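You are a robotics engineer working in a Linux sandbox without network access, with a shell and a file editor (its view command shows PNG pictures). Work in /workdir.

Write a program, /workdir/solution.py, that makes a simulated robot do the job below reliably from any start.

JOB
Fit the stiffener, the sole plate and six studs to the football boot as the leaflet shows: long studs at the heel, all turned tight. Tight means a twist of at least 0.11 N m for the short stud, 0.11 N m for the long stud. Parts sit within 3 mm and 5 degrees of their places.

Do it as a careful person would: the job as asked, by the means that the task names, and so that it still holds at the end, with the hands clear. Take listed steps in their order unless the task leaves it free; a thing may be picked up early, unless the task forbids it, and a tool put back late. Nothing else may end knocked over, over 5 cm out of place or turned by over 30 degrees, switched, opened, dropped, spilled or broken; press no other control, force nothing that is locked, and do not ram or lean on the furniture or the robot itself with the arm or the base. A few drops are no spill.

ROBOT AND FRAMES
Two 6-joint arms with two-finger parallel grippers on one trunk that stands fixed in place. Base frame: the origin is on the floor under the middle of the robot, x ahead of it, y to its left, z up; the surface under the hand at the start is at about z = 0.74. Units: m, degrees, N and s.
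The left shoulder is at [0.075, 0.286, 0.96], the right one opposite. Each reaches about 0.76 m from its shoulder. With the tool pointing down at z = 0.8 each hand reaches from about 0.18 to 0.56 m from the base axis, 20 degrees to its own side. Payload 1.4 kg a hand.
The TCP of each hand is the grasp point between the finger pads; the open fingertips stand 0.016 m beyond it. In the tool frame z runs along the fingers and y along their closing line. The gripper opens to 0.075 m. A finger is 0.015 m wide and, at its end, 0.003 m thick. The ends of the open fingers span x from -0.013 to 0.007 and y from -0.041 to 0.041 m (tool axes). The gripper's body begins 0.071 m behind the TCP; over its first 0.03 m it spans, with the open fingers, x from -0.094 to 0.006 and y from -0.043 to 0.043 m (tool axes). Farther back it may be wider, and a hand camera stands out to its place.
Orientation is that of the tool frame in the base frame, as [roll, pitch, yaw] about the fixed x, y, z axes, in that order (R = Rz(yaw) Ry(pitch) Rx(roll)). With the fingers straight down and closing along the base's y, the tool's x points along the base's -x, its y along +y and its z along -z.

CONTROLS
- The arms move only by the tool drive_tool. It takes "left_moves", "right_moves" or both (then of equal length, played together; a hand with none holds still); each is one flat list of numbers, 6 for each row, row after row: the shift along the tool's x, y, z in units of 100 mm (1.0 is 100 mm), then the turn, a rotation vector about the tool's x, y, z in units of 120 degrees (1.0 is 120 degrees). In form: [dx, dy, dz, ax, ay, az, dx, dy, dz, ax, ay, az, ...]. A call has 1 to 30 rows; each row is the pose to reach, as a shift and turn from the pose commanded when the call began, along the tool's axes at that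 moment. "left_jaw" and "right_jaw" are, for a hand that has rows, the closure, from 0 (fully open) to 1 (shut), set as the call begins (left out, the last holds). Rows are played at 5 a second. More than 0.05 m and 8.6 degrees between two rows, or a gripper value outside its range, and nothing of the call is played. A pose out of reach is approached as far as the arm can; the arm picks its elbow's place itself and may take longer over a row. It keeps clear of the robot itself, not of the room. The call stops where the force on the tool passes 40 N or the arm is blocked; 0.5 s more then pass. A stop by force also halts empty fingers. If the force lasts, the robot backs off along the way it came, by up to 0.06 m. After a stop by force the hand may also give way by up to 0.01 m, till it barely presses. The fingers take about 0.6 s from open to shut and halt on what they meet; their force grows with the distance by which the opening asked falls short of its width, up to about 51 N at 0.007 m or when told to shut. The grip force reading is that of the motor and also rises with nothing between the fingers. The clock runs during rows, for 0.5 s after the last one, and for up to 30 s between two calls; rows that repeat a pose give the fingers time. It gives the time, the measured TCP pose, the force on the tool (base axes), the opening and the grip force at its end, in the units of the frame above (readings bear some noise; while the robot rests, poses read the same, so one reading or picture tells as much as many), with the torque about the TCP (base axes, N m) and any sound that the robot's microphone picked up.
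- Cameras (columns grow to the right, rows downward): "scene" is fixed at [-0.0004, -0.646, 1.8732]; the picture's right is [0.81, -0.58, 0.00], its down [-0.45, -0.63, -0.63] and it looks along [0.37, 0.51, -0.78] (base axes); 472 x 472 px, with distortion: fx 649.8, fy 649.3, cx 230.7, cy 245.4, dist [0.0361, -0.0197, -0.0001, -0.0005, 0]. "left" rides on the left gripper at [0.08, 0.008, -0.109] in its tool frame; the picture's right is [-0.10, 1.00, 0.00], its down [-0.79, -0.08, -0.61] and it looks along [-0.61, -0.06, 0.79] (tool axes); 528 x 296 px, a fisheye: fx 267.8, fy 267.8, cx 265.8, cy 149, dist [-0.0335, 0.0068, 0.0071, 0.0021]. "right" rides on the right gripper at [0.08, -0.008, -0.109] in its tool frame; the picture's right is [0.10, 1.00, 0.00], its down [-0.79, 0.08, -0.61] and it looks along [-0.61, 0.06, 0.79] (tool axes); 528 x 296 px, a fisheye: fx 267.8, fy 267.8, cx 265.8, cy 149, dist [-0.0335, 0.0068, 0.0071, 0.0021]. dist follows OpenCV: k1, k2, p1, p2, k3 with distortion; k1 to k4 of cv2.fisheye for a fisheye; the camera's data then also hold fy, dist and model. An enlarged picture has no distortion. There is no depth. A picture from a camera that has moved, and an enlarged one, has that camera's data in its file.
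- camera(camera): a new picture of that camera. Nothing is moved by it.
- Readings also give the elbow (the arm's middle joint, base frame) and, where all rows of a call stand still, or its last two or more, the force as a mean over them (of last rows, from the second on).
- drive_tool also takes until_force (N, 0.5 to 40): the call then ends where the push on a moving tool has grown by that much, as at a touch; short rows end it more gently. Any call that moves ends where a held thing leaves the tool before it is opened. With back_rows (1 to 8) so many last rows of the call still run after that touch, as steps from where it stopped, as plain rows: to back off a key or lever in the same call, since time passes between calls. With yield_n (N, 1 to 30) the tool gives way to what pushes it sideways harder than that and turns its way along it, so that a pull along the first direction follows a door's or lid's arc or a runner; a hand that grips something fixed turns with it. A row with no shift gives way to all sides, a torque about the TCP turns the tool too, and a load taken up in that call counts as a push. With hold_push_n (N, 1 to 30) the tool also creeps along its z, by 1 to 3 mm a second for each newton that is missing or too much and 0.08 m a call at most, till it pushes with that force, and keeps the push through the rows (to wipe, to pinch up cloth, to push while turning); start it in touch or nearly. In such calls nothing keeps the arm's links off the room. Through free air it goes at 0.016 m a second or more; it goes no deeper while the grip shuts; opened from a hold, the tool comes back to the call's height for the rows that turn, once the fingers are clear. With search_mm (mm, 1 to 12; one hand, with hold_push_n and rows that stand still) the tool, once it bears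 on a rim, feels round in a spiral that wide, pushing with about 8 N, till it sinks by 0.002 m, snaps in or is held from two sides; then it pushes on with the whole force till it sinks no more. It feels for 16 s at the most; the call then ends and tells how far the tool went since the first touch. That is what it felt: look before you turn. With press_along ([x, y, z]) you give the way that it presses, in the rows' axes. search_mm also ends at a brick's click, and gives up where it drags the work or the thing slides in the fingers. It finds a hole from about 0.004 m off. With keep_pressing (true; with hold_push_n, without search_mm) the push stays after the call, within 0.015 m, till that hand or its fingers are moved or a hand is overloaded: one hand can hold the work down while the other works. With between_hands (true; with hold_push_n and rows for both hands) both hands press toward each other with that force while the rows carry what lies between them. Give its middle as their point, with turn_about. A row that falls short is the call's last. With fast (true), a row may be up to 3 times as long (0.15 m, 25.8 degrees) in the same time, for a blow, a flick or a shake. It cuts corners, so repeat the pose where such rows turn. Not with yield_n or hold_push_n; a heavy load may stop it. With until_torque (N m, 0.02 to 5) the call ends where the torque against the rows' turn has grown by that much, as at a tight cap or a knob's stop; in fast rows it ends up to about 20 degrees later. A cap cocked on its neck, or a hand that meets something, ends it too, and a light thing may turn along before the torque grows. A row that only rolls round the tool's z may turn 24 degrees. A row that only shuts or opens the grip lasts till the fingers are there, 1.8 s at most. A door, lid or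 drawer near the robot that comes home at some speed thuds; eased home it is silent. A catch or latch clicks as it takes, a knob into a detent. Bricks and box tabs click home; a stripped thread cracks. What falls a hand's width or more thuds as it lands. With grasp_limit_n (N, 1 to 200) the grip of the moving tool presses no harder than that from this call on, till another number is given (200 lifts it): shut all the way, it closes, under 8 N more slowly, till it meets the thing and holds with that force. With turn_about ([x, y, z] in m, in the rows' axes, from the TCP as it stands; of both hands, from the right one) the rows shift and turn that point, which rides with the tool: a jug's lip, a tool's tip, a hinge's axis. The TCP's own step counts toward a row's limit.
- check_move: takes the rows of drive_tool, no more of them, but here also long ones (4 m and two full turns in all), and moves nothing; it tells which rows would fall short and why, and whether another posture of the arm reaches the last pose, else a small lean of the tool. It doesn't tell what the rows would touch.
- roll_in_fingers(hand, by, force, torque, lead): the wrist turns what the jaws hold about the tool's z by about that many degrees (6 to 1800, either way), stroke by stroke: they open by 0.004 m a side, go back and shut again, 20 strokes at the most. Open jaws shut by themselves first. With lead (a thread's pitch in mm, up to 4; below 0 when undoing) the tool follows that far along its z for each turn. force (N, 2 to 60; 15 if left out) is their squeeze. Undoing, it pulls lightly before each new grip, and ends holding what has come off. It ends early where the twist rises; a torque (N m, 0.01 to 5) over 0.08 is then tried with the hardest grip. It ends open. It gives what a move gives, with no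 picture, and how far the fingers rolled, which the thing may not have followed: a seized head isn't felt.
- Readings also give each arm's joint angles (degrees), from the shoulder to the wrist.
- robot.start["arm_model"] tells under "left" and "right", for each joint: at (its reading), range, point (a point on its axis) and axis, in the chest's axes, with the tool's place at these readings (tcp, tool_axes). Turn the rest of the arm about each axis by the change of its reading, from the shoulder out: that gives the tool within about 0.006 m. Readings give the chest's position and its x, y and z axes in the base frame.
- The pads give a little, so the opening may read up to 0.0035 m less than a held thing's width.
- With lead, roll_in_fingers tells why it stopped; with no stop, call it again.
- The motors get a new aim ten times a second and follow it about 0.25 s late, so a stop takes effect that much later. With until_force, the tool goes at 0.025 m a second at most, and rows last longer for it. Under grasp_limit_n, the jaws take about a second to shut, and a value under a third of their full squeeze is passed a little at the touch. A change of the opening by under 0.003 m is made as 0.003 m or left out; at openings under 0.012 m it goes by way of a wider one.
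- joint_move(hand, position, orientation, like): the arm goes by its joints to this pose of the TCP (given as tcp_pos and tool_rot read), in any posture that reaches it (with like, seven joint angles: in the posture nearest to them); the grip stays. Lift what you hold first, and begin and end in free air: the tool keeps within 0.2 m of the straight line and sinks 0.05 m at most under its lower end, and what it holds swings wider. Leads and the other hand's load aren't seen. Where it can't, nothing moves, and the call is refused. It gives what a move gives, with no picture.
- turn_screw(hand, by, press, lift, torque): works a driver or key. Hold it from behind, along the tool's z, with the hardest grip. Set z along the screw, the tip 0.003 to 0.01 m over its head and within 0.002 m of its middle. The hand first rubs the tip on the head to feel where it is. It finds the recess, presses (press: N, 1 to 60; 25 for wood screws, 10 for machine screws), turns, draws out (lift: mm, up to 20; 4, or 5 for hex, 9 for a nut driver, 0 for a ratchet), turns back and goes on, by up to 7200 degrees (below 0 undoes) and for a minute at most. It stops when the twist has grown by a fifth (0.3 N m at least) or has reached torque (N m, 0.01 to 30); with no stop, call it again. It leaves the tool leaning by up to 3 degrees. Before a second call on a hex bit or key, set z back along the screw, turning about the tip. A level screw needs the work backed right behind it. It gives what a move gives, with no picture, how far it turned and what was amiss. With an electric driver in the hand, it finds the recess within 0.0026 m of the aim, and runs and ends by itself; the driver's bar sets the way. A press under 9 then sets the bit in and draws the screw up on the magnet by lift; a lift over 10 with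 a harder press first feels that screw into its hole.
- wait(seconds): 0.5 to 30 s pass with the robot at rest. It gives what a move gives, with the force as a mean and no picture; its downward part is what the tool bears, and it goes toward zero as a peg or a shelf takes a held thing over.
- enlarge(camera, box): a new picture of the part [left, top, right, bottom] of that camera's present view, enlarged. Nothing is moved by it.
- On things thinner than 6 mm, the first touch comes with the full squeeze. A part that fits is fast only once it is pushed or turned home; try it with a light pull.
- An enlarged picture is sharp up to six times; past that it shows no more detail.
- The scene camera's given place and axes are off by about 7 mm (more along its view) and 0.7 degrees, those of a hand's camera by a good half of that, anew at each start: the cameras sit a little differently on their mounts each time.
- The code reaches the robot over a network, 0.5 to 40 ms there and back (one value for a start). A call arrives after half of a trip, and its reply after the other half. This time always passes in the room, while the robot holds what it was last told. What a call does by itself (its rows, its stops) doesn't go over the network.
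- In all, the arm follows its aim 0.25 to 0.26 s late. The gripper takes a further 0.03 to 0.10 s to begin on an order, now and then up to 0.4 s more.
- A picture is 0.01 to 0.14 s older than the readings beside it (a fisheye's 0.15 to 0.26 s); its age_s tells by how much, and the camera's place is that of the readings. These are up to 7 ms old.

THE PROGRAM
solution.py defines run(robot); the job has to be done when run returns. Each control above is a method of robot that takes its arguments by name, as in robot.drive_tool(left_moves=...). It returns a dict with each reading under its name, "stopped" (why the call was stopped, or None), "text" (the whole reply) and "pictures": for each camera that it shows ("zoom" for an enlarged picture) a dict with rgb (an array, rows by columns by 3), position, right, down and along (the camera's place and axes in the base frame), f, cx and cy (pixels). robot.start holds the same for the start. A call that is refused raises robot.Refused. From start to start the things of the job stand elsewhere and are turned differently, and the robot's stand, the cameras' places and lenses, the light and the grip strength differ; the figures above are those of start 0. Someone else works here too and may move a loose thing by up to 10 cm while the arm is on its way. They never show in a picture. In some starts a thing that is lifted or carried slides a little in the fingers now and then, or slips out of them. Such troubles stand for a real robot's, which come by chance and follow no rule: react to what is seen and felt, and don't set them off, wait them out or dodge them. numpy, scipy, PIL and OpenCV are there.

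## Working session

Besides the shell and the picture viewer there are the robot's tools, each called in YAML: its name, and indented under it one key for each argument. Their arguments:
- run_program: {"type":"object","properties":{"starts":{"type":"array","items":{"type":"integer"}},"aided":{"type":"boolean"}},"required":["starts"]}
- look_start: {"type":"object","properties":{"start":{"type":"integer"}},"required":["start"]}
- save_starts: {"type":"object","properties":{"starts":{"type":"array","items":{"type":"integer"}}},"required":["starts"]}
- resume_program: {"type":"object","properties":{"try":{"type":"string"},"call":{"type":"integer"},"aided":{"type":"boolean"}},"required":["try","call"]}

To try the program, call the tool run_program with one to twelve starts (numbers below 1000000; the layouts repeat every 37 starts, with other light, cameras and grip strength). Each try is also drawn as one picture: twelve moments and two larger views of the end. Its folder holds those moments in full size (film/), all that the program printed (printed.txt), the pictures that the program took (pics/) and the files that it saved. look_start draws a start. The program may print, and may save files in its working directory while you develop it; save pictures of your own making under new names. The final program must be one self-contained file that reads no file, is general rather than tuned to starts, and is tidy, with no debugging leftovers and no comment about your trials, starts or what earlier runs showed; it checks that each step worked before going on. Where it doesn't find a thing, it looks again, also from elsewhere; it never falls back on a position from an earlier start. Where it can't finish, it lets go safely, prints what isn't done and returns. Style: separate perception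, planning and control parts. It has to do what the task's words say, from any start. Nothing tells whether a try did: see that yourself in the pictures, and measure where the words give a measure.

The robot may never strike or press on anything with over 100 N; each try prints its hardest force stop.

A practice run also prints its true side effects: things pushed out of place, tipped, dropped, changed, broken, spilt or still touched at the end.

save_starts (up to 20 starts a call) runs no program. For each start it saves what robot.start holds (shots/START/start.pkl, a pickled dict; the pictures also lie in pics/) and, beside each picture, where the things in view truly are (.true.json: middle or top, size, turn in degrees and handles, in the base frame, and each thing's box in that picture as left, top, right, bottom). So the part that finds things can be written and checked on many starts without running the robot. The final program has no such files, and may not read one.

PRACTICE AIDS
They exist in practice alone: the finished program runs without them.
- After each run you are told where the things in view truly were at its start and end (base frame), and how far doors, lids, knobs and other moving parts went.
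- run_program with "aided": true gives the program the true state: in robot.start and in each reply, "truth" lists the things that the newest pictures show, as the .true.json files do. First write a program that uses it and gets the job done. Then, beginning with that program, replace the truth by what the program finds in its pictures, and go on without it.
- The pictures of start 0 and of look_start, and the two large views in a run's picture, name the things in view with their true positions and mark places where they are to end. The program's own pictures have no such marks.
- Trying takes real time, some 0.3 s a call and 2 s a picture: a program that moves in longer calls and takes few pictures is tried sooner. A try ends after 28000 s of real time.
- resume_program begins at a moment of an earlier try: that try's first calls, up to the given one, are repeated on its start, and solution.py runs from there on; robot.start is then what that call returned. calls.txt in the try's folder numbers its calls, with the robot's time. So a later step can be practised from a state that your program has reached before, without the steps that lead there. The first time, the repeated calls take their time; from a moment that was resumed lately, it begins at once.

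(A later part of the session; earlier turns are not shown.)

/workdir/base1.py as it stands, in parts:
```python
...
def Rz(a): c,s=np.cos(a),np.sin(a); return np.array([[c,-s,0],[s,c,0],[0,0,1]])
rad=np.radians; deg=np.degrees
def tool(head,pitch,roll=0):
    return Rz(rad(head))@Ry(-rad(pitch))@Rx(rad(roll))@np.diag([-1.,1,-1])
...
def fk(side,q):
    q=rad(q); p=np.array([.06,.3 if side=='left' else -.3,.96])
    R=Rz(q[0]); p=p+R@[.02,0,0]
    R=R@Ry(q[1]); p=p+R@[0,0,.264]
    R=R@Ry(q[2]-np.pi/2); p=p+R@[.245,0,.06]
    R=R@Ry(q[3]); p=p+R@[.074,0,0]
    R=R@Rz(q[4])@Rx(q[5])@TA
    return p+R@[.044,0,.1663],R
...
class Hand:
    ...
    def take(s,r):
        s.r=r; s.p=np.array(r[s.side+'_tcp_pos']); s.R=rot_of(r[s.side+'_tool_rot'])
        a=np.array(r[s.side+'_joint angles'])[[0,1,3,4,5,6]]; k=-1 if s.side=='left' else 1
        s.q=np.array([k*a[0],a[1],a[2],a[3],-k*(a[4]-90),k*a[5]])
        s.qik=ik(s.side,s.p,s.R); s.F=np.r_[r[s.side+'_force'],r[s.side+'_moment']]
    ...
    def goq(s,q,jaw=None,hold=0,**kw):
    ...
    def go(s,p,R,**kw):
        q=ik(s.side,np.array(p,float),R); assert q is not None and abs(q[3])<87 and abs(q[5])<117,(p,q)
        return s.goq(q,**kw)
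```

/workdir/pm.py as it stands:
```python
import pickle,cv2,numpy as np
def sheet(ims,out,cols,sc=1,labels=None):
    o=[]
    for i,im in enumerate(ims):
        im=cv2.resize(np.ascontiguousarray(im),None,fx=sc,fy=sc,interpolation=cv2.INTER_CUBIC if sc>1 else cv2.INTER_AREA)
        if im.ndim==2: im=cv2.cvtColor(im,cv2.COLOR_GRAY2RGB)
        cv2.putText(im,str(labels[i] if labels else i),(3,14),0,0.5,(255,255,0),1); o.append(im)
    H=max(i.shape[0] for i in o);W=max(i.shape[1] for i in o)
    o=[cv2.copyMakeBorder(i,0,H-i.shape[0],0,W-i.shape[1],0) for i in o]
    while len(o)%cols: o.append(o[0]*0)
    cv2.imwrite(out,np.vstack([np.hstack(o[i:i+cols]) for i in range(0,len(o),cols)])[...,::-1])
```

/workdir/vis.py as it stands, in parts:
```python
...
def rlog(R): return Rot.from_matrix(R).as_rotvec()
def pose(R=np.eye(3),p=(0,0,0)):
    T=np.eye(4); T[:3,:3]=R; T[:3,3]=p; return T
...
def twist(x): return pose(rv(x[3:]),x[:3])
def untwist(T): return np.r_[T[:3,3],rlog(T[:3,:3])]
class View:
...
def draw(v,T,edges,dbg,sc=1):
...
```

View /workdir/v/c.png

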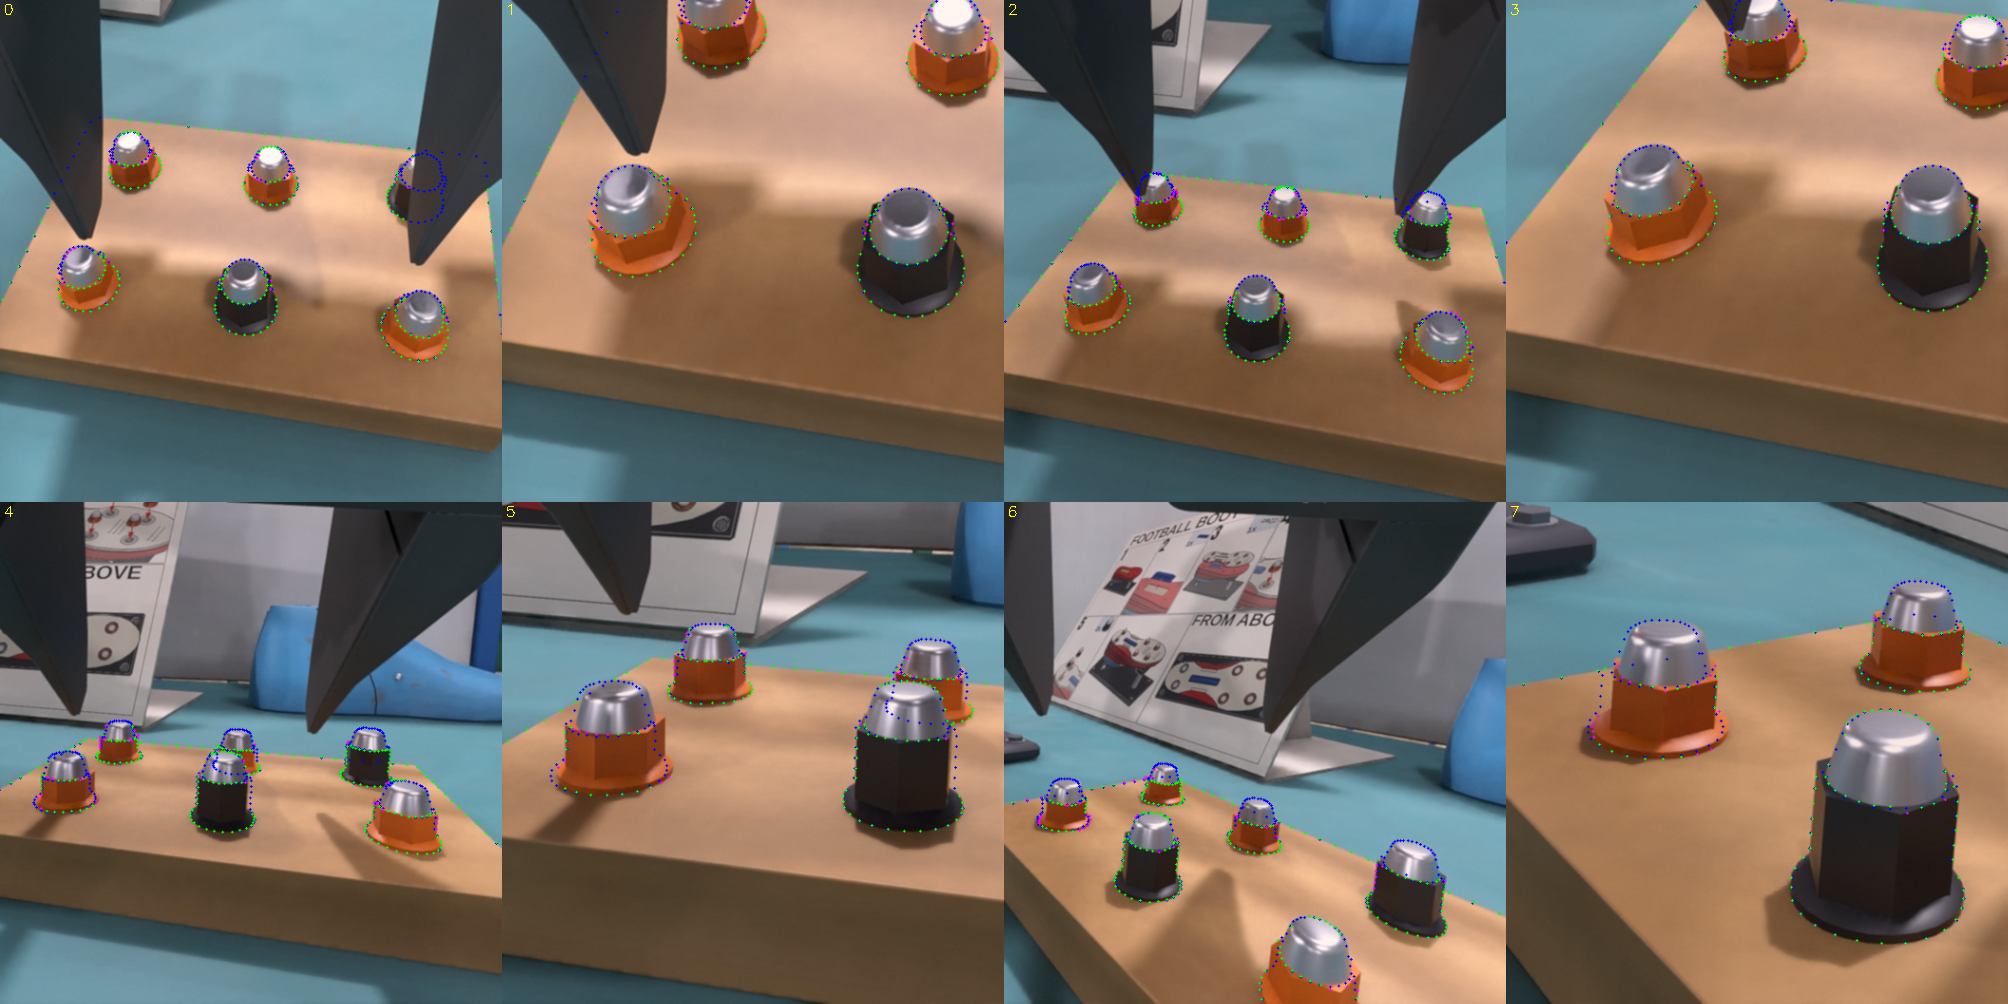

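View /workdir/v/b.png

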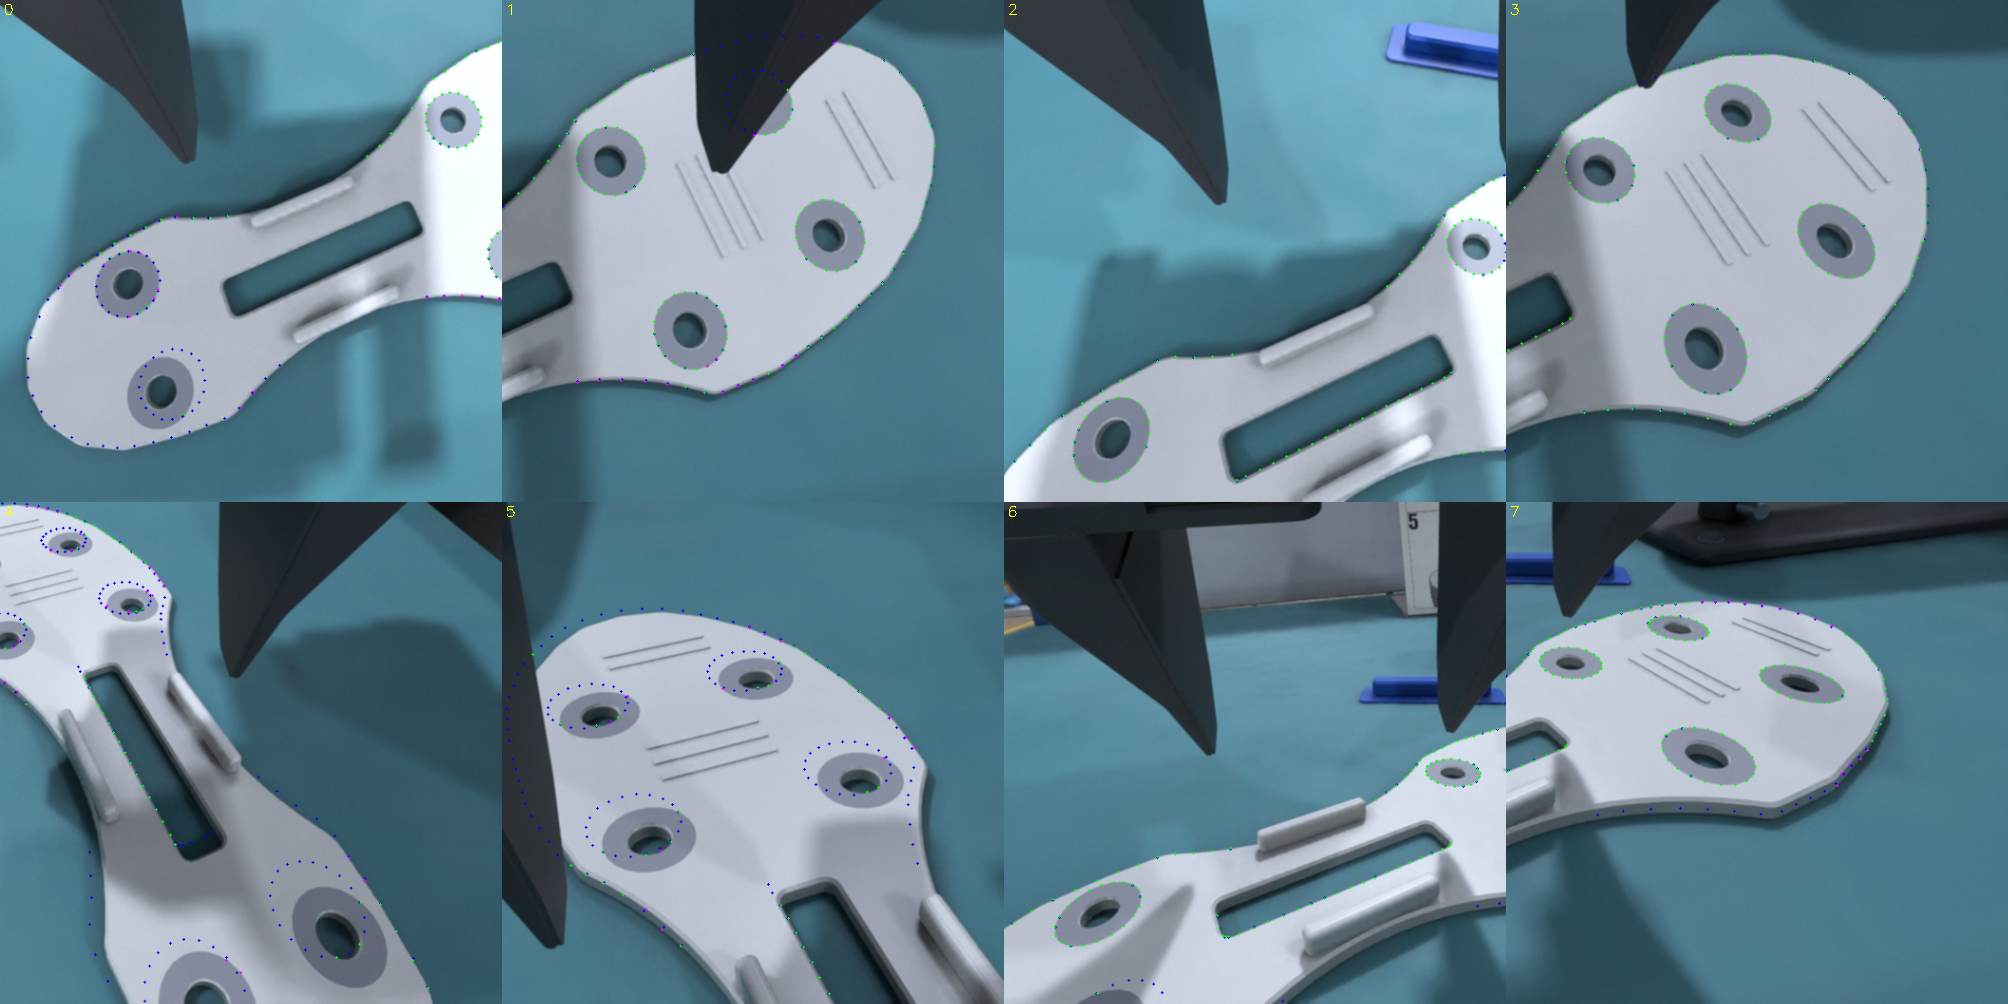

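```bash
cd /workdir && cat > exp_b.py <<'EOF'
PICS=[]
def run(robot):
    H=Hand(robot,'right'); L=Hand(robot,'left')
    def snap(h,tag):
        pic=robot.enlarge(camera=h.side,box=[150,0,390,240])['pictures']['zoom']
        PICS.append(dict(pic=pic,side=h.side,q=h.q,qik=h.qik,qc=h.qc.copy(),p=h.p,R=h.R,F=h.F,tag=tag))
    L.go([0.25,0.45,1.0],tool(20,0))
    H.go([0.53,-0.05,.95],tool(40,25),hold=3); q0=H.qc.copy(); snap(H,'s')
    for j,st in enumerate([.35,.8,.8,1,.8,.8]):
        for k in (4,2,1,0,-1,-2,-3,-2,-1,0,1,2):
            q=q0.copy(); q[j]+=k*st; H.goq(q,hold=3); snap(H,'j%d'%j)
    pickle.dump(PICS,open('pics.pkl','wb'))
EOF
cat base1.py exp_b.py > solution.py
```

```text
(no output)
```

run_program:
  starts: [1]

```text
start 1: the program ran to its end; ended at 105 s after 147 calls; force stops 0; side effects: none; picture: runs/011_start1/film.png
truly, at the start (base frame, m): stiffener middle [0.495, 0.224, 0.746], turned -111.0 degrees; sole plate middle [0.362, 0.278, 0.746], turned -75.0 degrees; short stud middle [0.51, -0.268, 0.763], turned -97.0 degrees; short stud middle [0.499, -0.367, 0.763], turned -97.0 degrees; short stud middle [0.56, -0.274, 0.763], turned -97.0 degrees; short stud middle [0.554, -0.323, 0.763], turned -97.0 degrees; long stud middle [0.505, -0.317, 0.765], turned -97.0 degrees; long stud middle [0.548, -0.373, 0.765], turned -97.0 degrees
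truly, at the end (base frame, m): stiffener middle [0.495, 0.224, 0.746], turned -111.0 degrees; sole plate middle [0.362, 0.278, 0.746], turned -75.0 degrees; short stud middle [0.51, -0.268, 0.763], turned -97.0 degrees; short stud middle [0.499, -0.367, 0.763], turned -97.0 degrees; short stud middle [0.56, -0.274, 0.763], turned -97.0 degrees; short stud middle [0.554, -0.323, 0.763], turned -97.0 degrees; long stud middle [0.505, -0.317, 0.765], turned -97.0 degrees; long stud middle [0.548, -0.373, 0.765], turned -97.0 degrees; leaflet middle [0.81, -0.075, 0.873], turned -101.0 degrees; stud block middle [0.529, -0.32, 0.749], turned -97.0 degrees
```

```bash
cd /workdir && cat > an6.py <<'EOF'
from geofit import *
from base1 import fk,Rz,rad,deg
from pm import *
P=pickle.load(open('runs/011_start1/pics.pkl','rb'))
np.set_printoptions(precision=2,suppress=True,linewidth=200)
m,o=[0.313,-1.72,1.219,0.989,-0.256,-0.136],[-0.739,-0.03,-0.174,-2.363,2.887,1.625]
B=pose(Rz(rad(-90)),[.535,0,.863])@twist(np.array([-5.358,7.446,3.447,-0.488,1.114,-0.012])*[1e-3,1e-3,1e-3,1e-2,1e-2,1e-2])
p=P[0]; cam=inv(pose(p['R'],p['p']))@View(p['pic']).read@twist(np.array(m)*[1e-3,1e-3,1e-3,1e-2,1e-2,1e-2])
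def C(q): t,R=fk('right',q+o); return pose(R,t)@cam
out=[]
for p in P:
    v=View(p['pic']); T,A,n,tot=fit([v],inv(C(p['qik']))@B,boot_edges,(6,4,2.5,1.5,1,.7))
    p['T']=T; p['A']=A; p['n']=(n,tot)
sheet([draw(v,T,boot_edges,[])],'v/a.png',1)
for j in range(6):
    S=[p for p in P if p['tag']=='j%d'%j]; print('joint',j)
    for p in S:
        # single joint angle explaining the camera motion since the first
        T0=S[0]['T']; q0=S[0]['qik']; B0=C(q0)@T0
        def e(q): return untwist(inv(p['T'])@inv(C(q))@B0)
        r=e(q0); J=np.array([(e(q0+d)-r)/1e-3 for d in np.eye(6)*1e-3]).T[:,[j]]
        x=-np.linalg.solve(J.T@p['A']@J,J.T@p['A']@r)
        print('cmd %.2f read %.2f true %.2f diff %.2f  lag %.2f'%(p['qc'][j]-S[0]['qc'][j],p['qik'][j]-q0[j],x[0],x[0]-(p['qik'][j]-q0[j]),p['qc'][j]-p['qik'][j]),p['qik']-q0,p['F'],p['n'])
EOF
python an6.py
```

```text
joint 0
cmd 0.00 read 0.00 true -0.00 diff -0.00  lag 0.28 [0. 0. 0. 0. 0. 0.] [-9.1  -5.2  -2.8  -0.08  0.   -0.01] (np.int64(216), 226)
cmd -0.70 read -0.33 true -0.34 diff -0.01  lag -0.09 [-0.33  0.18 -0.62 -0.18 -0.02 -0.06] [-9.9  -5.6  -3.8  -0.02 -0.05 -0.03] (np.int64(210), 220)
cmd -1.05 read -0.46 true -0.45 diff 0.01  lag -0.31 [-0.46  0.61 -1.41  0.08 -0.02  0.01] [-7.5  -3.7  -2.5  -0.04 -0.05  0.06] (np.int64(209), 220)
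cmd -1.40 read -0.87 true -0.81 diff 0.06  lag -0.25 [-0.87  0.4  -1.07 -0.13  0.1   0.01] [-10.6   -5.2   -2.4   -0.01  -0.13  -0.02] (np.int64(211), 220)
cmd -1.75 read -1.12 true -1.17 diff -0.05  lag -0.35 [-1.12  0.6  -1.35 -0.05  0.12 -0.03] [-1.4  -0.5   0.5  -0.01  0.02  0.04] (np.int64(211), 221)
cmd -2.10 read -1.58 true -1.58 diff 0.01  lag -0.24 [-1.58  0.62 -1.41  0.01  0.2  -0.  ] [-6.5  -2.8  -2.   -0.05 -0.08  0.  ] (np.int64(212), 222)
cmd -2.45 read -1.96 true -1.89 diff 0.07  lag -0.21 [-1.96  0.55 -1.24 -0.09  0.23 -0.07] [-7.4  -3.3  -2.   -0.04 -0.05 -0.02] (np.int64(215), 224)
cmd -2.10 read -1.91 true -1.90 diff 0.01  lag 0.09 [-1.91  0.55 -1.24 -0.09  0.21 -0.02] [-10.    -3.9   -3.    -0.01  -0.07   0.  ] (np.int64(213), 224)
cmd -1.75 read -1.56 true -1.90 diff -0.34  lag 0.09 [-1.56  0.47 -1.08 -0.19  0.09  0.03] [-2.   -1.3  -0.1  -0.02  0.    0.02] (np.int64(214), 224)
cmd -1.40 read -1.49 true -1.90 diff -0.41  lag 0.37 [-1.49  0.51 -1.14 -0.18  0.11 -0.01] [ 0.3   0.    0.8  -0.01  0.    0.06] (np.int64(215), 224)
cmd -1.05 read -1.13 true -1.47 diff -0.34  lag 0.36 [-1.13  0.53 -1.23 -0.08  0.22 -0.04] [-0.8  -1.2   1.3  -0.04  0.01  0.02] (np.int64(213), 222)
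cmd -0.70 read -0.79 true -1.13 diff -0.35  lag 0.36 [-0.79  0.59 -1.31 -0.05  0.24 -0.09] [-0.3  -1.5   1.1  -0.04 -0.02  0.03] (np.int64(212), 221)
joint 1
cmd 0.00 read 0.00 true 0.00 diff 0.00  lag 0.37 [0. 0. 0. 0. 0. 0.] [-4.9  -2.7  -0.4  -0.04 -0.05  0.02] (np.int64(94), 241)
cmd -1.60 read -0.09 true -0.09 diff -0.00  lag -1.14 [-0.01 -0.09  0.07 -0.07  0.06 -0.09] [ 3.2   1.5   0.2  -0.04  0.   -0.03] (np.int64(198), 239)
cmd -2.40 read -0.41 true -0.06 diff 0.36  lag -1.61 [ 0.03 -0.41  0.61 -0.4  -0.03 -0.05] [-1.8  -0.8  -3.   -0.03 -0.04 -0.04] (np.int64(167), 240)
cmd -3.20 read -0.84 true -1.90 diff -1.06  lag -1.99 [ 0.02 -0.84 -1.19  0.19  0.05 -0.  ] [10.    5.4   3.   -0.06 -0.01 -0.02] (np.int64(216), 234)
cmd -4.00 read -1.63 true -2.77 diff -1.14  lag -2.00 [ 0.07 -1.63 -1.32  0.28 -0.02 -0.07] [ 9.7   4.3   2.4  -0.04  0.01  0.02] (np.int64(215), 228)
cmd -4.80 read -2.73 true -3.30 diff -0.57  lag -1.70 [ 0.03 -2.73 -0.73  0.29  0.06  0.03] [ 9.3   4.8   3.1  -0.09  0.    0.02] (np.int64(213), 225)
cmd -5.60 read -3.19 true -3.73 diff -0.54  lag -2.04 [ 0.09 -3.19 -0.55  0.16  0.06  0.03] [ 4.8   3.5   0.5  -0.02 -0.01 -0.02] (np.int64(212), 221)
cmd -4.80 read -3.61 true -3.56 diff 0.05  lag -0.82 [ 0.07 -3.61  0.2   0.02 -0.02  0.1 ] [-0.5   0.   -1.   -0.04  0.   -0.02] (np.int64(213), 224)
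cmd -4.00 read -3.47 true -3.42 diff 0.05  lag -0.16 [ 0.11 -3.47  0.15  0.13 -0.03  0.02] [ 2.5   1.4   1.5  -0.01  0.    0.02] (np.int64(212), 225)
cmd -3.20 read -3.49 true -3.42 diff 0.08  lag 0.67 [ 0.03 -3.49  0.26  0.06  0.06  0.03] [ 0.2   0.6   1.1  -0.06  0.07 -0.03] (np.int64(211), 225)
cmd -2.40 read -3.38 true -2.97 diff 0.42  lag 1.36 [ 0.15 -3.38  0.9  -0.39 -0.01  0.03] [ 2.    1.4   2.5  -0.02  0.05 -0.02] (np.int64(216), 229)
cmd -1.60 read -3.49 true -2.96 diff 0.53  lag 2.26 [ 0.11 -3.49  1.19 -0.56  0.06  0.08] [-0.3   0.1   2.3  -0.06  0.03  0.03] (np.int64(216), 229)
joint 2
cmd 0.00 read 0.00 true 0.00 diff 0.00  lag -0.37 [0. 0. 0. 0. 0. 0.] [ 3.7   2.2   1.9  -0.03 -0.01  0.03] (np.int64(205), 240)
cmd -1.60 read 0.13 true 0.00 diff -0.12  lag -2.10 [-0.12 -0.13  0.13 -0.09  0.03 -0.01] [-3.5  -1.7  -2.1   0.   -0.04  0.04] (np.int64(204), 240)
cmd -2.40 read -1.30 true -1.62 diff -0.32  lag -1.48 [-0.26 -0.27 -1.3  -0.08 -0.   -0.  ] [-7.8  -4.2  -3.   -0.03 -0.08  0.02] (np.int64(214), 235)
cmd -3.20 read -2.32 true -2.40 diff -0.09  lag -1.26 [-0.24 -0.16 -2.32  0.12 -0.02 -0.01] [-1.1  -0.3  -1.3  -0.07  0.    0.02] (np.int64(215), 229)
cmd -4.00 read -2.41 true -2.41 diff 0.00  lag -1.96 [-0.29 -0.14 -2.41  0.19 -0.   -0.05] [-5.   -2.3  -3.   -0.03 -0.01 -0.02] (np.int64(217), 229)
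cmd -4.80 read -4.01 true -4.45 diff -0.45  lag -1.17 [-0.37 -0.35 -4.01  0.03 -0.06  0.07] [-3.8  -1.5  -1.8  -0.03 -0.05 -0.01] (np.int64(214), 221)
cmd -5.60 read -6.25 true -6.08 diff 0.16  lag 0.28 [-0.35  0.02 -6.25  0.48  0.01  0.06] [ 3.    2.1   1.8  -0.07 -0.04  0.01] (np.int64(207), 214)
cmd -4.80 read -6.10 true -5.96 diff 0.14  lag 0.93 [-0.42  0.02 -6.1   0.44  0.02 -0.02] [ 0.4   1.1   1.8  -0.02 -0.04 -0.03] (np.int64(214), 220)
cmd -4.00 read -5.71 true -5.36 diff 0.35  lag 1.34 [-0.39  0.12 -5.71  0.57  0.03  0.03] [ 2.    0.9   2.2   0.   -0.02 -0.03] (np.int64(214), 221)
cmd -3.20 read -4.14 true -4.24 diff -0.11  lag 0.56 [-0.38 -0.16 -4.14  0.29 -0.02  0.03] [-4.2  -2.   -0.5  -0.01 -0.07  0.01] (np.int64(212), 221)
cmd -2.40 read -3.57 true -3.01 diff 0.56  lag 0.80 [-0.24  0.19 -3.57  0.61  0.01 -0.06] [ 2.3   1.6   3.   -0.07 -0.02  0.  ] (np.int64(211), 221)
cmd -1.60 read -2.53 true -2.15 diff 0.38  lag 0.56 [-0.21  0.08 -2.53  0.5  -0.02 -0.02] [ 2.1   1.5   2.2  -0.04 -0.01 -0.02] (np.int64(219), 231)
joint 3
cmd 0.00 read 0.00 true 0.00 diff 0.00  lag 0.54 [0. 0. 0. 0. 0. 0.] [-6.4  -3.   -3.4   0.   -0.09  0.  ] (np.int64(98), 240)
cmd -2.00 read -0.38 true -2.51 diff -2.13  lag -1.08 [-0.07 -0.03 -1.45 -0.38 -0.09  0.09] [-4.3  -2.4  -0.8  -0.04  0.02 -0.01] (np.int64(220), 239)
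cmd -3.00 read -2.05 true -2.69 diff -0.64  lag -0.41 [ 0.09  0.04 -0.46 -2.05 -0.05  0.11] [ 3.5   1.8   1.1  -0.03  0.05 -0.01] (np.int64(219), 235)
cmd -4.00 read -2.09 true -2.70 diff -0.61  lag -1.37 [ 0.03  0.04 -0.52 -2.09 -0.01  0.06] [-6.3  -2.6  -2.   -0.07  0.02  0.01] (np.int64(126), 237)
cmd -5.00 read -3.50 true -4.08 diff -0.58  lag -0.97 [ 0.07 -0.   -0.41 -3.5  -0.07  0.05] [-2.8  -1.4  -1.3  -0.03  0.04  0.01] (np.int64(215), 225)
cmd -6.00 read -5.00 true -5.60 diff -0.59  lag -0.46 [ 0.07 -0.03 -0.41 -5.   -0.01  0.1 ] [ 4.2   1.2   1.8  -0.13  0.08 -0.02] (np.int64(210), 221)
cmd -7.00 read -5.12 true -5.70 diff -0.58  lag -1.34 [ 0.05 -0.08 -0.36 -5.12 -0.08  0.1 ] [-6.1  -2.7  -2.1  -0.06  0.04  0.  ] (np.int64(211), 220)
cmd -6.00 read -5.99 true -4.78 diff 1.21  lag 0.53 [ 0.16 -0.07  0.93 -5.99  0.03  0.06] [ 5.9   3.    1.4  -0.1   0.04  0.02] (np.int64(214), 220)
cmd -5.00 read -5.74 true -4.78 diff 0.96  lag 1.27 [ 0.14  0.08  0.63 -5.74  0.02  0.03] [ 2.5   1.    0.5  -0.03 -0.03 -0.04] (np.int64(214), 220)
cmd -4.00 read -4.81 true -3.91 diff 0.90  lag 1.34 [ 0.14  0.09  0.6  -4.81 -0.01  0.03] [ 1.2   1.1   0.2  -0.04 -0.05 -0.04] (np.int64(213), 224)
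cmd -3.00 read -3.66 true -2.89 diff 0.77  lag 1.20 [ 0.13  0.23  0.37 -3.66  0.04  0.02] [ 4.2   2.4   1.9  -0.03 -0.08 -0.03] (np.int64(216), 230)
cmd -2.00 read -2.95 true -1.93 diff 1.01  lag 1.48 [ 0.18 -0.03  0.82 -2.95 -0.01  0.07] [ 4.    2.5   0.6  -0.03 -0.06  0.03] (np.int64(213), 239)
joint 4
cmd 0.00 read 0.00 true 0.00 diff 0.00  lag 0.76 [0. 0. 0. 0. 0. 0.] [-7.2  -3.7  -3.   -0.05 -0.03 -0.01] (np.int64(212), 226)
cmd -1.60 read -0.27 true -0.18 diff 0.09  lag -0.57 [-0.05  0.24 -0.46  0.17 -0.27 -0.04] [-6.2  -4.2  -2.8   0.05  0.04  0.03] (np.int64(215), 226)
cmd -2.40 read -1.27 true -1.42 diff -0.15  lag -0.37 [ 0.11  0.18 -0.28 -0.48 -1.27 -0.02] [ 6.7   3.4   2.9  -0.01  0.09  0.06] (np.int64(212), 225)
cmd -3.20 read -2.01 true -2.10 diff -0.09  lag -0.44 [ 0.08  0.03 -0.03 -0.63 -2.01  0.05] [-1.4  -1.4  -0.5  -0.02  0.03  0.1 ] (np.int64(216), 228)
cmd -4.00 read -2.38 true -2.51 diff -0.13  lag -0.87 [-0.02  0.09 -0.17 -0.53 -2.38 -0.04] [-3.9  -1.3  -1.4   0.02  0.06  0.01] (np.int64(213), 228)
cmd -4.80 read -3.62 true -3.89 diff -0.27  lag -0.43 [ 0.08  0.22 -0.39 -0.39 -3.62 -0.04] [ 3.3   0.8   1.5  -0.01  0.04  0.06] (np.int64(197), 231)
cmd -5.60 read -4.16 true -4.83 diff -0.68  lag -0.69 [ 0.06 -0.04  0.2  -0.73 -4.16  0.02] [ 3.4   2.    1.4  -0.01  0.04  0.02] (np.int64(125), 234)
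cmd -4.80 read -4.07 true -4.34 diff -0.28  lag 0.02 [ 0.08  0.01  0.11 -0.66 -4.07  0.04] [ 5.2   1.8   2.3  -0.03  0.08  0.07] (np.int64(219), 232)
cmd -4.00 read -4.05 true -4.35 diff -0.29  lag 0.81 [ 0.04  0.    0.1  -0.65 -4.05  0.01] [-5.   -1.4  -1.   -0.07 -0.05  0.02] (np.int64(219), 232)
cmd -3.20 read -3.16 true -3.38 diff -0.22  lag 0.71 [ 0.11  0.07  0.34 -0.76 -3.16 -0.04] [ 6.2   4.1   2.8  -0.1   0.11 -0.01] (np.int64(218), 233)
cmd -2.40 read -2.59 true -2.83 diff -0.24  lag 0.94 [ 0.1   0.1   0.26 -0.7  -2.59  0.04] [-0.7   1.2   0.3  -0.07 -0.04  0.02] (np.int64(215), 230)
cmd -1.60 read -1.41 true -1.66 diff -0.25  lag 0.57 [-0.04 -0.09  0.43 -0.84 -1.41  0.02] [-7.3  -3.4  -3.6  -0.01 -0.11  0.  ] (np.int64(217), 227)
joint 5
cmd 0.00 read 0.00 true -0.00 diff -0.00  lag 0.59 [0. 0. 0. 0. 0. 0.] [ 6.8   2.8   3.4  -0.01  0.04  0.06] (np.int64(218), 229)
cmd -1.60 read -0.48 true -0.56 diff -0.08  lag -0.53 [-0.12  0.06 -0.14  0.16 -0.2  -0.48] [-3.   -1.1  -0.8   0.01  0.05 -0.04] (np.int64(214), 229)
cmd -2.40 read -1.27 true -1.44 diff -0.17  lag -0.54 [-0.09  0.27 -0.56  0.39 -0.24 -1.27] [-4.   -2.4  -1.4   0.05  0.04 -0.06] (np.int64(214), 228)
cmd -3.20 read -2.05 true -2.29 diff -0.24  lag -0.56 [-0.05  0.3  -0.6   0.4  -0.28 -2.05] [-1.9  -0.1  -0.4   0.04  0.04 -0.03] (np.int64(215), 227)
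cmd -4.00 read -2.89 true -3.06 diff -0.16  lag -0.52 [-0.08  0.01 -0.05  0.07 -0.18 -2.89] [-2.6  -1.8  -1.5   0.02  0.02  0.  ] (np.int64(215), 228)
cmd -4.80 read -3.69 true -1.66 diff 2.02  lag -0.52 [-0.15  0.05 -1.15  0.29 -0.29 -3.69] [-7.5  -4.6  -3.6   0.09  0.   -0.06] (np.int64(210), 220)
cmd -5.60 read -4.41 true -3.08 diff 1.33  lag -0.60 [-0.03  0.15 -1.09  0.22 -0.28 -4.41] [ 4.5   3.2   1.2   0.05  0.09 -0.04] (np.int64(208), 220)
cmd -4.80 read -4.28 true -3.15 diff 1.13  lag 0.07 [ 0.01  0.24 -1.3   0.38 -0.56 -4.28] [-1.9  -0.3  -1.4   0.02  0.    0.03] (np.int64(210), 220)
cmd -4.00 read -3.95 true -3.07 diff 0.88  lag 0.54 [-0.12  0.12 -1.11  0.36 -0.42 -3.95] [-8.2  -3.5  -3.1   0.05 -0.06  0.05] (np.int64(209), 220)
cmd -3.20 read -3.10 true -3.36 diff -0.27  lag 0.49 [-0.01  0.28 -0.84  0.53 -0.48 -3.1 ] [-0.4   0.3   0.4  -0.02  0.03  0.09] (np.int64(212), 228)
cmd -2.40 read -2.15 true -2.53 diff -0.38  lag 0.34 [ 0.03  0.08 -0.38  0.27 -0.41 -2.15] [6.   3.5  2.6  0.   0.09 0.08] (np.int64(215), 228)
cmd -1.60 read -1.71 true -2.05 diff -0.33  lag 0.70 [ 0.01  0.04 -0.29  0.23 -0.41 -1.71] [ 5.1   2.9   3.1  -0.04  0.03  0.08] (np.int64(212), 228)
```

```bash
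cd /workdir && cat > an7.py <<'EOF'
exec(open('an6.py').read().split('sheet([')[0])
for p in P:
    if p['n'][0]<190:
        v=View(p['pic']); T,A,n,tot=fit([v],p['T'],boot_edges,(4,2.5,1.5,1,.7,.7)); p['T']=T;p['n']=(n,tot)
B0=C(P[0]['qik'])@P[0]['T']
for p in P:
    t,R=fk('right',p['qik']+o); Tm=B0@inv(p['T'])@inv(cam)
    print(p['tag'],'lag',p['qc']-p['q'],'q-qik',p['q']-p['qik'],'dp',Rz(rad(-28))@(Tm[:3,3]-t)*1e3,'dr',Rz(rad(-28))@deg(rlog(Tm[:3,:3]@R.T)),int(p['n'][0]))
print(P[0]['q'])
EOF
python an7.py
```

```text
s lag [-0.21  1.51 -2.2  -0.08  0.54  0.75] q-qik [-0.   -0.15  0.42 -0.21 -0.01  0.03] dp [0. 0. 0.] dr [ 0. -0.  0.] 216
j0 lag [ 0.29  1.61 -1.9   0.32  0.54  0.45] q-qik [-0.01 -0.08  0.07 -0.11  0.03 -0.1 ] dp [ 0.43 -3.16  0.03] dr [ 0.01  0.03 -0.3 ] 216
j0 lag [-0.11  1.21 -1.    0.22  0.54  0.35] q-qik [ 0.02  0.13 -0.21  0.17  0.05  0.06] dp [0.8  0.02 0.14] dr [ 0.03  0.06 -0.03] 210
j0 lag [-0.26  1.01 -0.6   0.22  0.54  0.35] q-qik [-0.05 -0.1   0.19 -0.09  0.06 -0.01] dp [0.87 1.37 0.1 ] dr [-0.01 -0.08  0.17] 209
j0 lag [-0.21  1.01 -0.6   0.22  0.44  0.45] q-qik [-0.04  0.11 -0.15  0.12  0.04 -0.11] dp [ 1.03  1.47 -0.19] dr [-0.04  0.05  0.17] 211
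j0 lag [-0.36  1.01 -0.6   0.32  0.44  0.35] q-qik [ 0.01 -0.08  0.12 -0.06  0.02  0.04] dp [0.54 0.51 0.11] dr [0.02 0.02 0.02] 211
j0 lag [-0.21  1.01 -0.6   0.22  0.44  0.35] q-qik [-0.03 -0.1   0.18 -0.02 -0.07  0.01] dp [ 0.64  0.98 -0.05] dr [-0.05  0.02  0.09] 212
j0 lag [-0.26  1.01 -0.6   0.22  0.34  0.35] q-qik [ 0.05 -0.04  0.01  0.07  0.    0.07] dp [0.7  1.54 0.19] dr [-0.05  0.03  0.05] 215
j0 lag [ 0.09  1.01 -0.6   0.22  0.34  0.35] q-qik [-0.   -0.04  0.01  0.08  0.02  0.03] dp [0.68 1.08 0.21] dr [-0.05  0.04  0.04] 213
j0 lag [ 0.14  1.01 -0.6   0.32  0.44  0.35] q-qik [-0.05  0.04 -0.14  0.08  0.04 -0.02] dp [ 0.71 -1.96  0.16] dr [ 0.04  0.03 -0.2 ] 214
j0 lag [ 0.39  1.01 -0.6   0.32  0.44  0.35] q-qik [-0.02  0.   -0.09  0.06  0.03  0.01] dp [ 0.61 -2.58  0.22] dr [ 0.05  0.01 -0.29] 215
j0 lag [ 0.34  1.01 -0.6   0.32  0.44  0.35] q-qik [ 0.02 -0.02 -0.   -0.03 -0.09  0.05] dp [ 0.78 -2.56  0.09] dr [-0.03  0.03 -0.34] 213
j0 lag [ 0.39  1.01 -0.6   0.32  0.44  0.35] q-qik [-0.02 -0.08  0.08 -0.06 -0.11  0.1 ] dp [ 0.64 -2.58  0.21] dr [-0.03  0.01 -0.39] 212
j1 lag [-0.01  0.51 -0.6   0.22  0.44  0.35] q-qik [ 0.   -0.14  0.35 -0.24 -0.04  0.01] dp [-0.54 -2.73  0.34] dr [0.74 0.39 0.44] 101
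j1 lag [-0.01 -0.99 -0.6   0.22  0.34  0.35] q-qik [ 0.01 -0.15  0.28 -0.17  0.    0.1 ] dp [ 0.98  0.89 -0.55] dr [0.07 0.22 0.03] 198
j1 lag [-0.01 -1.79 -0.6   0.22  0.44  0.35] q-qik [-0.02  0.17 -0.26  0.16 -0.01  0.06] dp [ 1.17  0.79 -0.97] dr [0.14 0.34 0.07] 198
j1 lag [-0.01 -2.09  1.1  -0.28  0.34  0.35] q-qik [-0.02  0.09 -0.16  0.07  0.02  0.01] dp [ 1.45  0.47 -0.44] dr [-0.    0.29  0.05] 216
j1 lag [-0.11 -1.99  1.1  -0.28  0.44  0.35] q-qik [ 0.04 -0.01 -0.03 -0.02 -0.02  0.08] dp [ 1.31  0.27 -0.61] dr [ 0.04  0.28 -0.06] 215
j1 lag [-0.01 -1.69  0.4  -0.28  0.34  0.25] q-qik [-0.02 -0.01  0.08 -0.03  0.    0.08] dp [ 1.    0.35 -1.01] dr [-0.03  0.25 -0.06] 213
j1 lag [-0.11 -2.09  0.4  -0.28  0.34  0.25] q-qik [ 0.02  0.05 -0.1   0.1   0.    0.08] dp [ 0.97 -0.21 -0.59] dr [-0.05  0.26 -0.14] 212
j1 lag [-0.11 -0.89 -0.3  -0.18  0.34  0.25] q-qik [ 0.03  0.07 -0.16  0.14  0.08  0.02] dp [ 0.82  0.03 -0.3 ] dr [ 0.02  0.17 -0.  ] 213
j1 lag [-0.11 -0.09 -0.5  -0.08  0.44  0.35] q-qik [-0.01 -0.08  0.1  -0.07 -0.01 -0.01] dp [ 0.85 -0.29 -0.14] dr [ 0.09  0.12 -0.1 ] 212
j1 lag [-0.01  0.61 -0.5  -0.08  0.34  0.35] q-qik [-0.02  0.05 -0.02 -0.    0.   -0.02] dp [0.87 0.29 0.16] dr [-0.01  0.08 -0.05] 211
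j1 lag [-0.11  1.41 -1.3   0.42  0.34  0.35] q-qik [-0.05 -0.06  0.14 -0.05  0.07 -0.01] dp [ 0.55 -0.66  0.29] dr [ 0.08  0.08 -0.13] 216
j1 lag [-0.11  2.21 -1.3   0.42  0.34  0.25] q-qik [-0.01  0.05 -0.14  0.12 -0.    0.03] dp [ 0.75 -0.5   0.52] dr [-0.03  0.07 -0.09] 216
j2 lag [-0.31  0.61 -0.6   0.72  0.34  0.35] q-qik [-0.02 -0.16  0.23 -0.1   0.04 -0.06] dp [-0.01 -2.31  0.71] dr [ 0.08  0.06 -0.25] 205
j2 lag [-0.21  0.61 -2.2   0.72  0.34  0.35] q-qik [ 0.   -0.02  0.1  -0.01  0.02 -0.05] dp [-0.02 -1.27  0.09] dr [ 0.06  0.17 -0.14] 204
j2 lag [-0.11  0.61 -1.3   0.62  0.34  0.25] q-qik [ 0.04  0.11 -0.18  0.08  0.05  0.04] dp [0.58 0.1  0.07] dr [ 0.04  0.14 -0.01] 214
j2 lag [-0.11  0.61 -1.3   0.52  0.34  0.35] q-qik [ 0.02  0.01  0.04 -0.01  0.07 -0.05] dp [ 0.58 -0.04  0.09] dr [ 0.04  0.12 -0.05] 215
j2 lag [-0.01  0.61 -2.1   0.52  0.34  0.35] q-qik [-0.03 -0.02  0.14 -0.08  0.05 -0.01] dp [ 0.59  0.41 -0.11] dr [ 0.04  0.12 -0.05] 217
j2 lag [ 0.09  0.71 -0.9   0.42  0.34  0.25] q-qik [-0.04  0.09 -0.27  0.17  0.11 -0.02] dp [1.22 1.38 0.08] dr [-0.06  0.05  0.11] 214
j2 lag [0.09 0.51 0.2  0.22 0.44 0.25] q-qik [-0.06 -0.08  0.07 -0.07 -0.06 -0.01] dp [1.74 0.93 0.01] dr [-0.12 -0.01  0.05] 207
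j2 lag [0.09 0.51 0.8  0.22 0.44 0.25] q-qik [ 0.01 -0.07  0.13 -0.03 -0.08  0.06] dp [1.62 1.59 0.06] dr [-0.09  0.01  0.05] 214
j2 lag [0.09 0.51 1.1  0.22 0.34 0.25] q-qik [-0.03 -0.17  0.23 -0.16  0.01  0.01] dp [1.53 1.18 0.21] dr [-0.1  -0.02  0.07] 214
j2 lag [0.09 0.41 0.9  0.22 0.44 0.25] q-qik [-0.04  0.2  -0.34  0.12 -0.03  0.02] dp [1.57 1.3  0.21] dr [-0.04  0.04  0.09] 212
j2 lag [-0.11  0.41  0.5   0.22  0.44  0.35] q-qik [ 0.02 -0.15  0.3  -0.21 -0.06  0.  ] dp [ 0.85 -0.05  0.27] dr [ 0.01 -0.02 -0.11] 211
j2 lag [-0.11  0.41  0.4   0.22  0.34  0.35] q-qik [-0.01 -0.03  0.16 -0.1   0.06 -0.04] dp [ 0.88 -0.34  0.31] dr [ 0.04  0.05 -0.09] 219
j3 lag [-0.01  0.41 -1.    0.82  0.34  0.35] q-qik [ 0.06 -0.21  0.53 -0.29  0.01  0.02] dp [ 0.85  0.91 -0.12] dr [0.07 0.02 0.07] 207
j3 lag [ 0.09  0.11  1.2  -1.18  0.44  0.35] q-qik [ 0.03  0.12 -0.21  0.09  0.   -0.07] dp [1.49 1.78 0.08] dr [0.06 0.05 0.23] 220
j3 lag [-0.01  0.11  0.   -0.48  0.44  0.25] q-qik [-0.03  0.05 -0.01  0.06 -0.04  0.01] dp [1.1  0.28 0.09] dr [0.03 0.13 0.06] 219
j3 lag [-0.01  0.11  0.1  -1.38  0.44  0.25] q-qik [ 0.02  0.05 -0.05  0.01 -0.08  0.05] dp [ 1.09  0.71 -0.13] dr [0.01 0.13 0.04] 218
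j3 lag [-0.01  0.11  0.1  -1.08  0.44  0.25] q-qik [-0.02  0.1  -0.16  0.11 -0.02  0.07] dp [ 0.96  0.61 -0.09] dr [ 0.03  0.14 -0.02] 215
j3 lag [-0.01  0.11  0.1  -0.48  0.34  0.25] q-qik [-0.02  0.12 -0.16  0.02  0.02  0.01] dp [1.01 0.49 0.09] dr [-0.08  0.17 -0.03] 210
j3 lag [-0.01  0.11  0.1  -1.48  0.34  0.25] q-qik [ 0.01  0.17 -0.21  0.13  0.09  0.02] dp [ 1.18  0.85 -0.14] dr [0.   0.17 0.03] 211
j3 lag [-0.11  0.11 -1.2   0.32  0.34  0.25] q-qik [-0.    0.16 -0.2   0.2  -0.02  0.06] dp [ 0.57 -0.35  0.  ] dr [-0.09  0.18 -0.17] 214
j3 lag [-0.11  0.11 -1.1   1.32  0.34  0.35] q-qik [ 0.02  0.01 -0.   -0.05 -0.01 -0.01] dp [ 0.69 -0.07  0.02] dr [-0.08  0.08 -0.17] 214
j3 lag [-0.11  0.11 -1.1   1.42  0.34  0.35] q-qik [ 0.02 -0.    0.03 -0.08  0.02 -0.01] dp [ 0.85 -0.06  0.02] dr [-0.01  0.08 -0.13] 213
j3 lag [-0.11  0.11 -1.1   1.42  0.34  0.35] q-qik [ 0.03 -0.13  0.26 -0.22 -0.03  0.  ] dp [ 0.76 -0.24  0.06] dr [ 0.    0.12 -0.12] 216
j3 lag [-0.11  0.11 -1.1   1.42  0.34  0.25] q-qik [-0.02  0.13 -0.19  0.06  0.02  0.05] dp [ 0.99 -0.61 -0.06] dr [ 0.03  0.17 -0.07] 213
j4 lag [-0.01  0.11 -0.6  -0.58  0.74  0.25] q-qik [ 0.    0.15 -0.16  0.15  0.02  0.02] dp [ 1.05  0.39 -0.26] dr [-0.02  0.23  0.03] 212
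j4 lag [-0.01  0.11 -0.6  -0.38 -0.56  0.25] q-qik [ 0.05 -0.08  0.3  -0.22 -0.01  0.06] dp [ 0.92  1.36 -0.21] dr [0.14 0.14 0.11] 215
j4 lag [-0.11  0.11 -0.6   0.12 -0.36  0.25] q-qik [-0.01 -0.03  0.11 -0.07 -0.01  0.05] dp [ 0.66 -0.01  0.05] dr [ 0.12  0.18 -0.04] 212
j4 lag [-0.01  0.11 -0.6   0.12 -0.46  0.25] q-qik [-0.08  0.13 -0.14  0.08  0.03 -0.03] dp [ 0.85  0.39 -0.15] dr [0.17 0.2  0.09] 216
j4 lag [-0.01  0.11 -0.6   0.02 -0.86  0.35] q-qik [ 0.02  0.06  0.01  0.08 -0.   -0.04] dp [ 0.83  1.28 -0.22] dr [0.17 0.19 0.1 ] 213
j4 lag [-0.11  0.11 -0.6   0.12 -0.46  0.25] q-qik [ 0.02 -0.07  0.23 -0.17  0.04  0.07] dp [ 0.69  0.3  -0.45] dr [ 0.25 -0.04  0.1 ] 197
j4 lag [-0.11  0.11 -0.6   0.12 -0.66  0.25] q-qik [ 0.04  0.19 -0.37  0.18 -0.02 -0.  ] dp [1.06 0.45 0.38] dr [0.13 0.13 0.07] 220
j4 lag [-0.11  0.11 -0.6   0.12  0.04  0.25] q-qik [ 0.02  0.14 -0.27  0.11 -0.01 -0.02] dp [1.04 0.01 0.35] dr [0.03 0.1  0.02] 219
j4 lag [-0.01  0.11 -0.6   0.02  0.74  0.25] q-qik [-0.04  0.15 -0.27  0.2   0.07  0.02] dp [1.1  0.31 0.21] dr [0.05 0.08 0.03] 219
j4 lag [-0.11  0.11 -1.    0.22  0.74  0.25] q-qik [-0.01  0.08 -0.1   0.11 -0.02  0.06] dp [ 0.65 -0.52  0.06] dr [-0.01  0.17 -0.13] 218
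j4 lag [-0.11  0.11 -1.    0.22  0.94  0.25] q-qik [ 0.    0.05 -0.03  0.05  0.01 -0.02] dp [ 0.78 -0.56 -0.01] dr [-0.06  0.17 -0.04] 215
j4 lag [-0.01  0.11 -0.8   0.22  0.54  0.25] q-qik [ 0.04  0.24 -0.39  0.19  0.03  0.  ] dp [ 1.04  0.92 -0.33] dr [-0.01  0.22  0.1 ] 217
j5 lag [-0.11  0.11 -0.9   0.22 -0.76  0.65] q-qik [-0.    0.17 -0.23  0.23  0.05 -0.05] dp [0.89 0.01 0.07] dr [0.13 0.22 0.08] 218
j5 lag [-0.01  0.11 -0.8   0.22 -0.46 -0.55] q-qik [ 0.02  0.12 -0.19  0.06 -0.06  0.02] dp [1.12 1.24 0.05] dr [ 0.21  0.18 -0.01] 214
j5 lag [-0.01  0.11 -0.8   0.22 -0.46 -0.55] q-qik [-0.01 -0.1   0.23 -0.16 -0.02  0.02] dp [ 0.8   1.03 -0.03] dr [0.2  0.16 0.03] 214
j5 lag [-0.01  0.11 -0.8   0.22 -0.46 -0.55] q-qik [-0.05 -0.13  0.27 -0.17  0.03 -0.  ] dp [0.73 0.62 0.02] dr [0.19 0.12 0.02] 215
j5 lag [-0.01  0.11 -0.8   0.22 -0.46 -0.55] q-qik [-0.02  0.16 -0.28  0.16 -0.08  0.04] dp [ 0.96  0.66 -0.02] dr [ 0.14  0.22 -0.09] 215
j5 lag [ 0.09  0.11  0.2   0.12 -0.46 -0.55] q-qik [-0.05  0.13 -0.18  0.04  0.04  0.03] dp [ 1.35  1.6  -0.21] dr [0.15 0.01 0.08] 210
j5 lag [-0.01  0.11 -0.1   0.22 -0.46 -0.55] q-qik [-0.07  0.02  0.06  0.    0.02 -0.05] dp [0.81 0.45 0.17] dr [ 0.14  0.11 -0.03] 208
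j5 lag [-0.11  0.11  0.    0.12 -0.26  0.15] q-qik [-0.01 -0.07  0.17 -0.05  0.1  -0.07] dp [0.89 0.21 0.08] dr [0.15 0.08 0.06] 210
j5 lag [-0.01  0.11  0.    0.12 -0.26  0.55] q-qik [ 0.02  0.06 -0.02 -0.03 -0.03 -0.01] dp [ 1.16  0.99 -0.21] dr [0.05 0.09 0.13] 209
j5 lag [-0.11  0.11 -0.6   0.12 -0.26  0.55] q-qik [ 0.01 -0.1   0.31 -0.2   0.02 -0.06] dp [ 0.9  -0.04  0.12] dr [ 0.09 -0.08  0.22] 212
j5 lag [-0.11  0.11 -0.6   0.12 -0.26  0.35] q-qik [-0.03  0.09 -0.15  0.05 -0.04 -0.  ] dp [ 0.92 -0.4   0.06] dr [ 0.08  0.18 -0.01] 215
j5 lag [-0.11  0.11 -0.6   0.12 -0.36  0.75] q-qik [-0.01  0.14 -0.24  0.1   0.06 -0.04] dp [ 0.98 -0.24  0.11] dr [ 0.11  0.22 -0.03] 212
[ 27.5  50.5  39.2  66.6   4.8 -12.3]
```

```bash
cd /workdir && cat > exp_b.py <<'EOF'
def run(robot):
    np.set_printoptions(precision=2,suppress=True,linewidth=200)
    H=Hand(robot,'right'); L=Hand(robot,'left')
    L.go([0.25,0.45,1.0],tool(20,0))
    for p,R in (([0.53,-0.05,.91],tool(30,42)),([0.53,-0.05,.95],tool(40,25))):
      H.go(p,R,hold=3); q0=H.qc.copy(); print('pose',q0)
      for k in range(5): H.goq(q0,hold=2); print('hold',H.qc-H.q,(fk('right',H.qc)[0]-H.p)*1e3,H.F[:3])
      for k in range(2): H.take(robot.wait(seconds=3)); print('wait',H.qc-H.q,(fk('right',H.qc)[0]-H.p)*1e3,H.F[:3])
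      for j,st in ((3,1),(5,.8),(1,.8)):
        for k in (4,2,1,0,-1,-2,-3,-2,-1,0,1,2,0):
            q=q0.copy(); q[j]+=k*st; H.goq(q,hold=3); print(j,k,H.qc-H.q,(fk('right',H.qc)[0]-H.p)*1e3,H.F[:3])
    print(H.r['text'])
EOF
cat base1.py exp_b.py > solution.py
```

```text
(no output)
```

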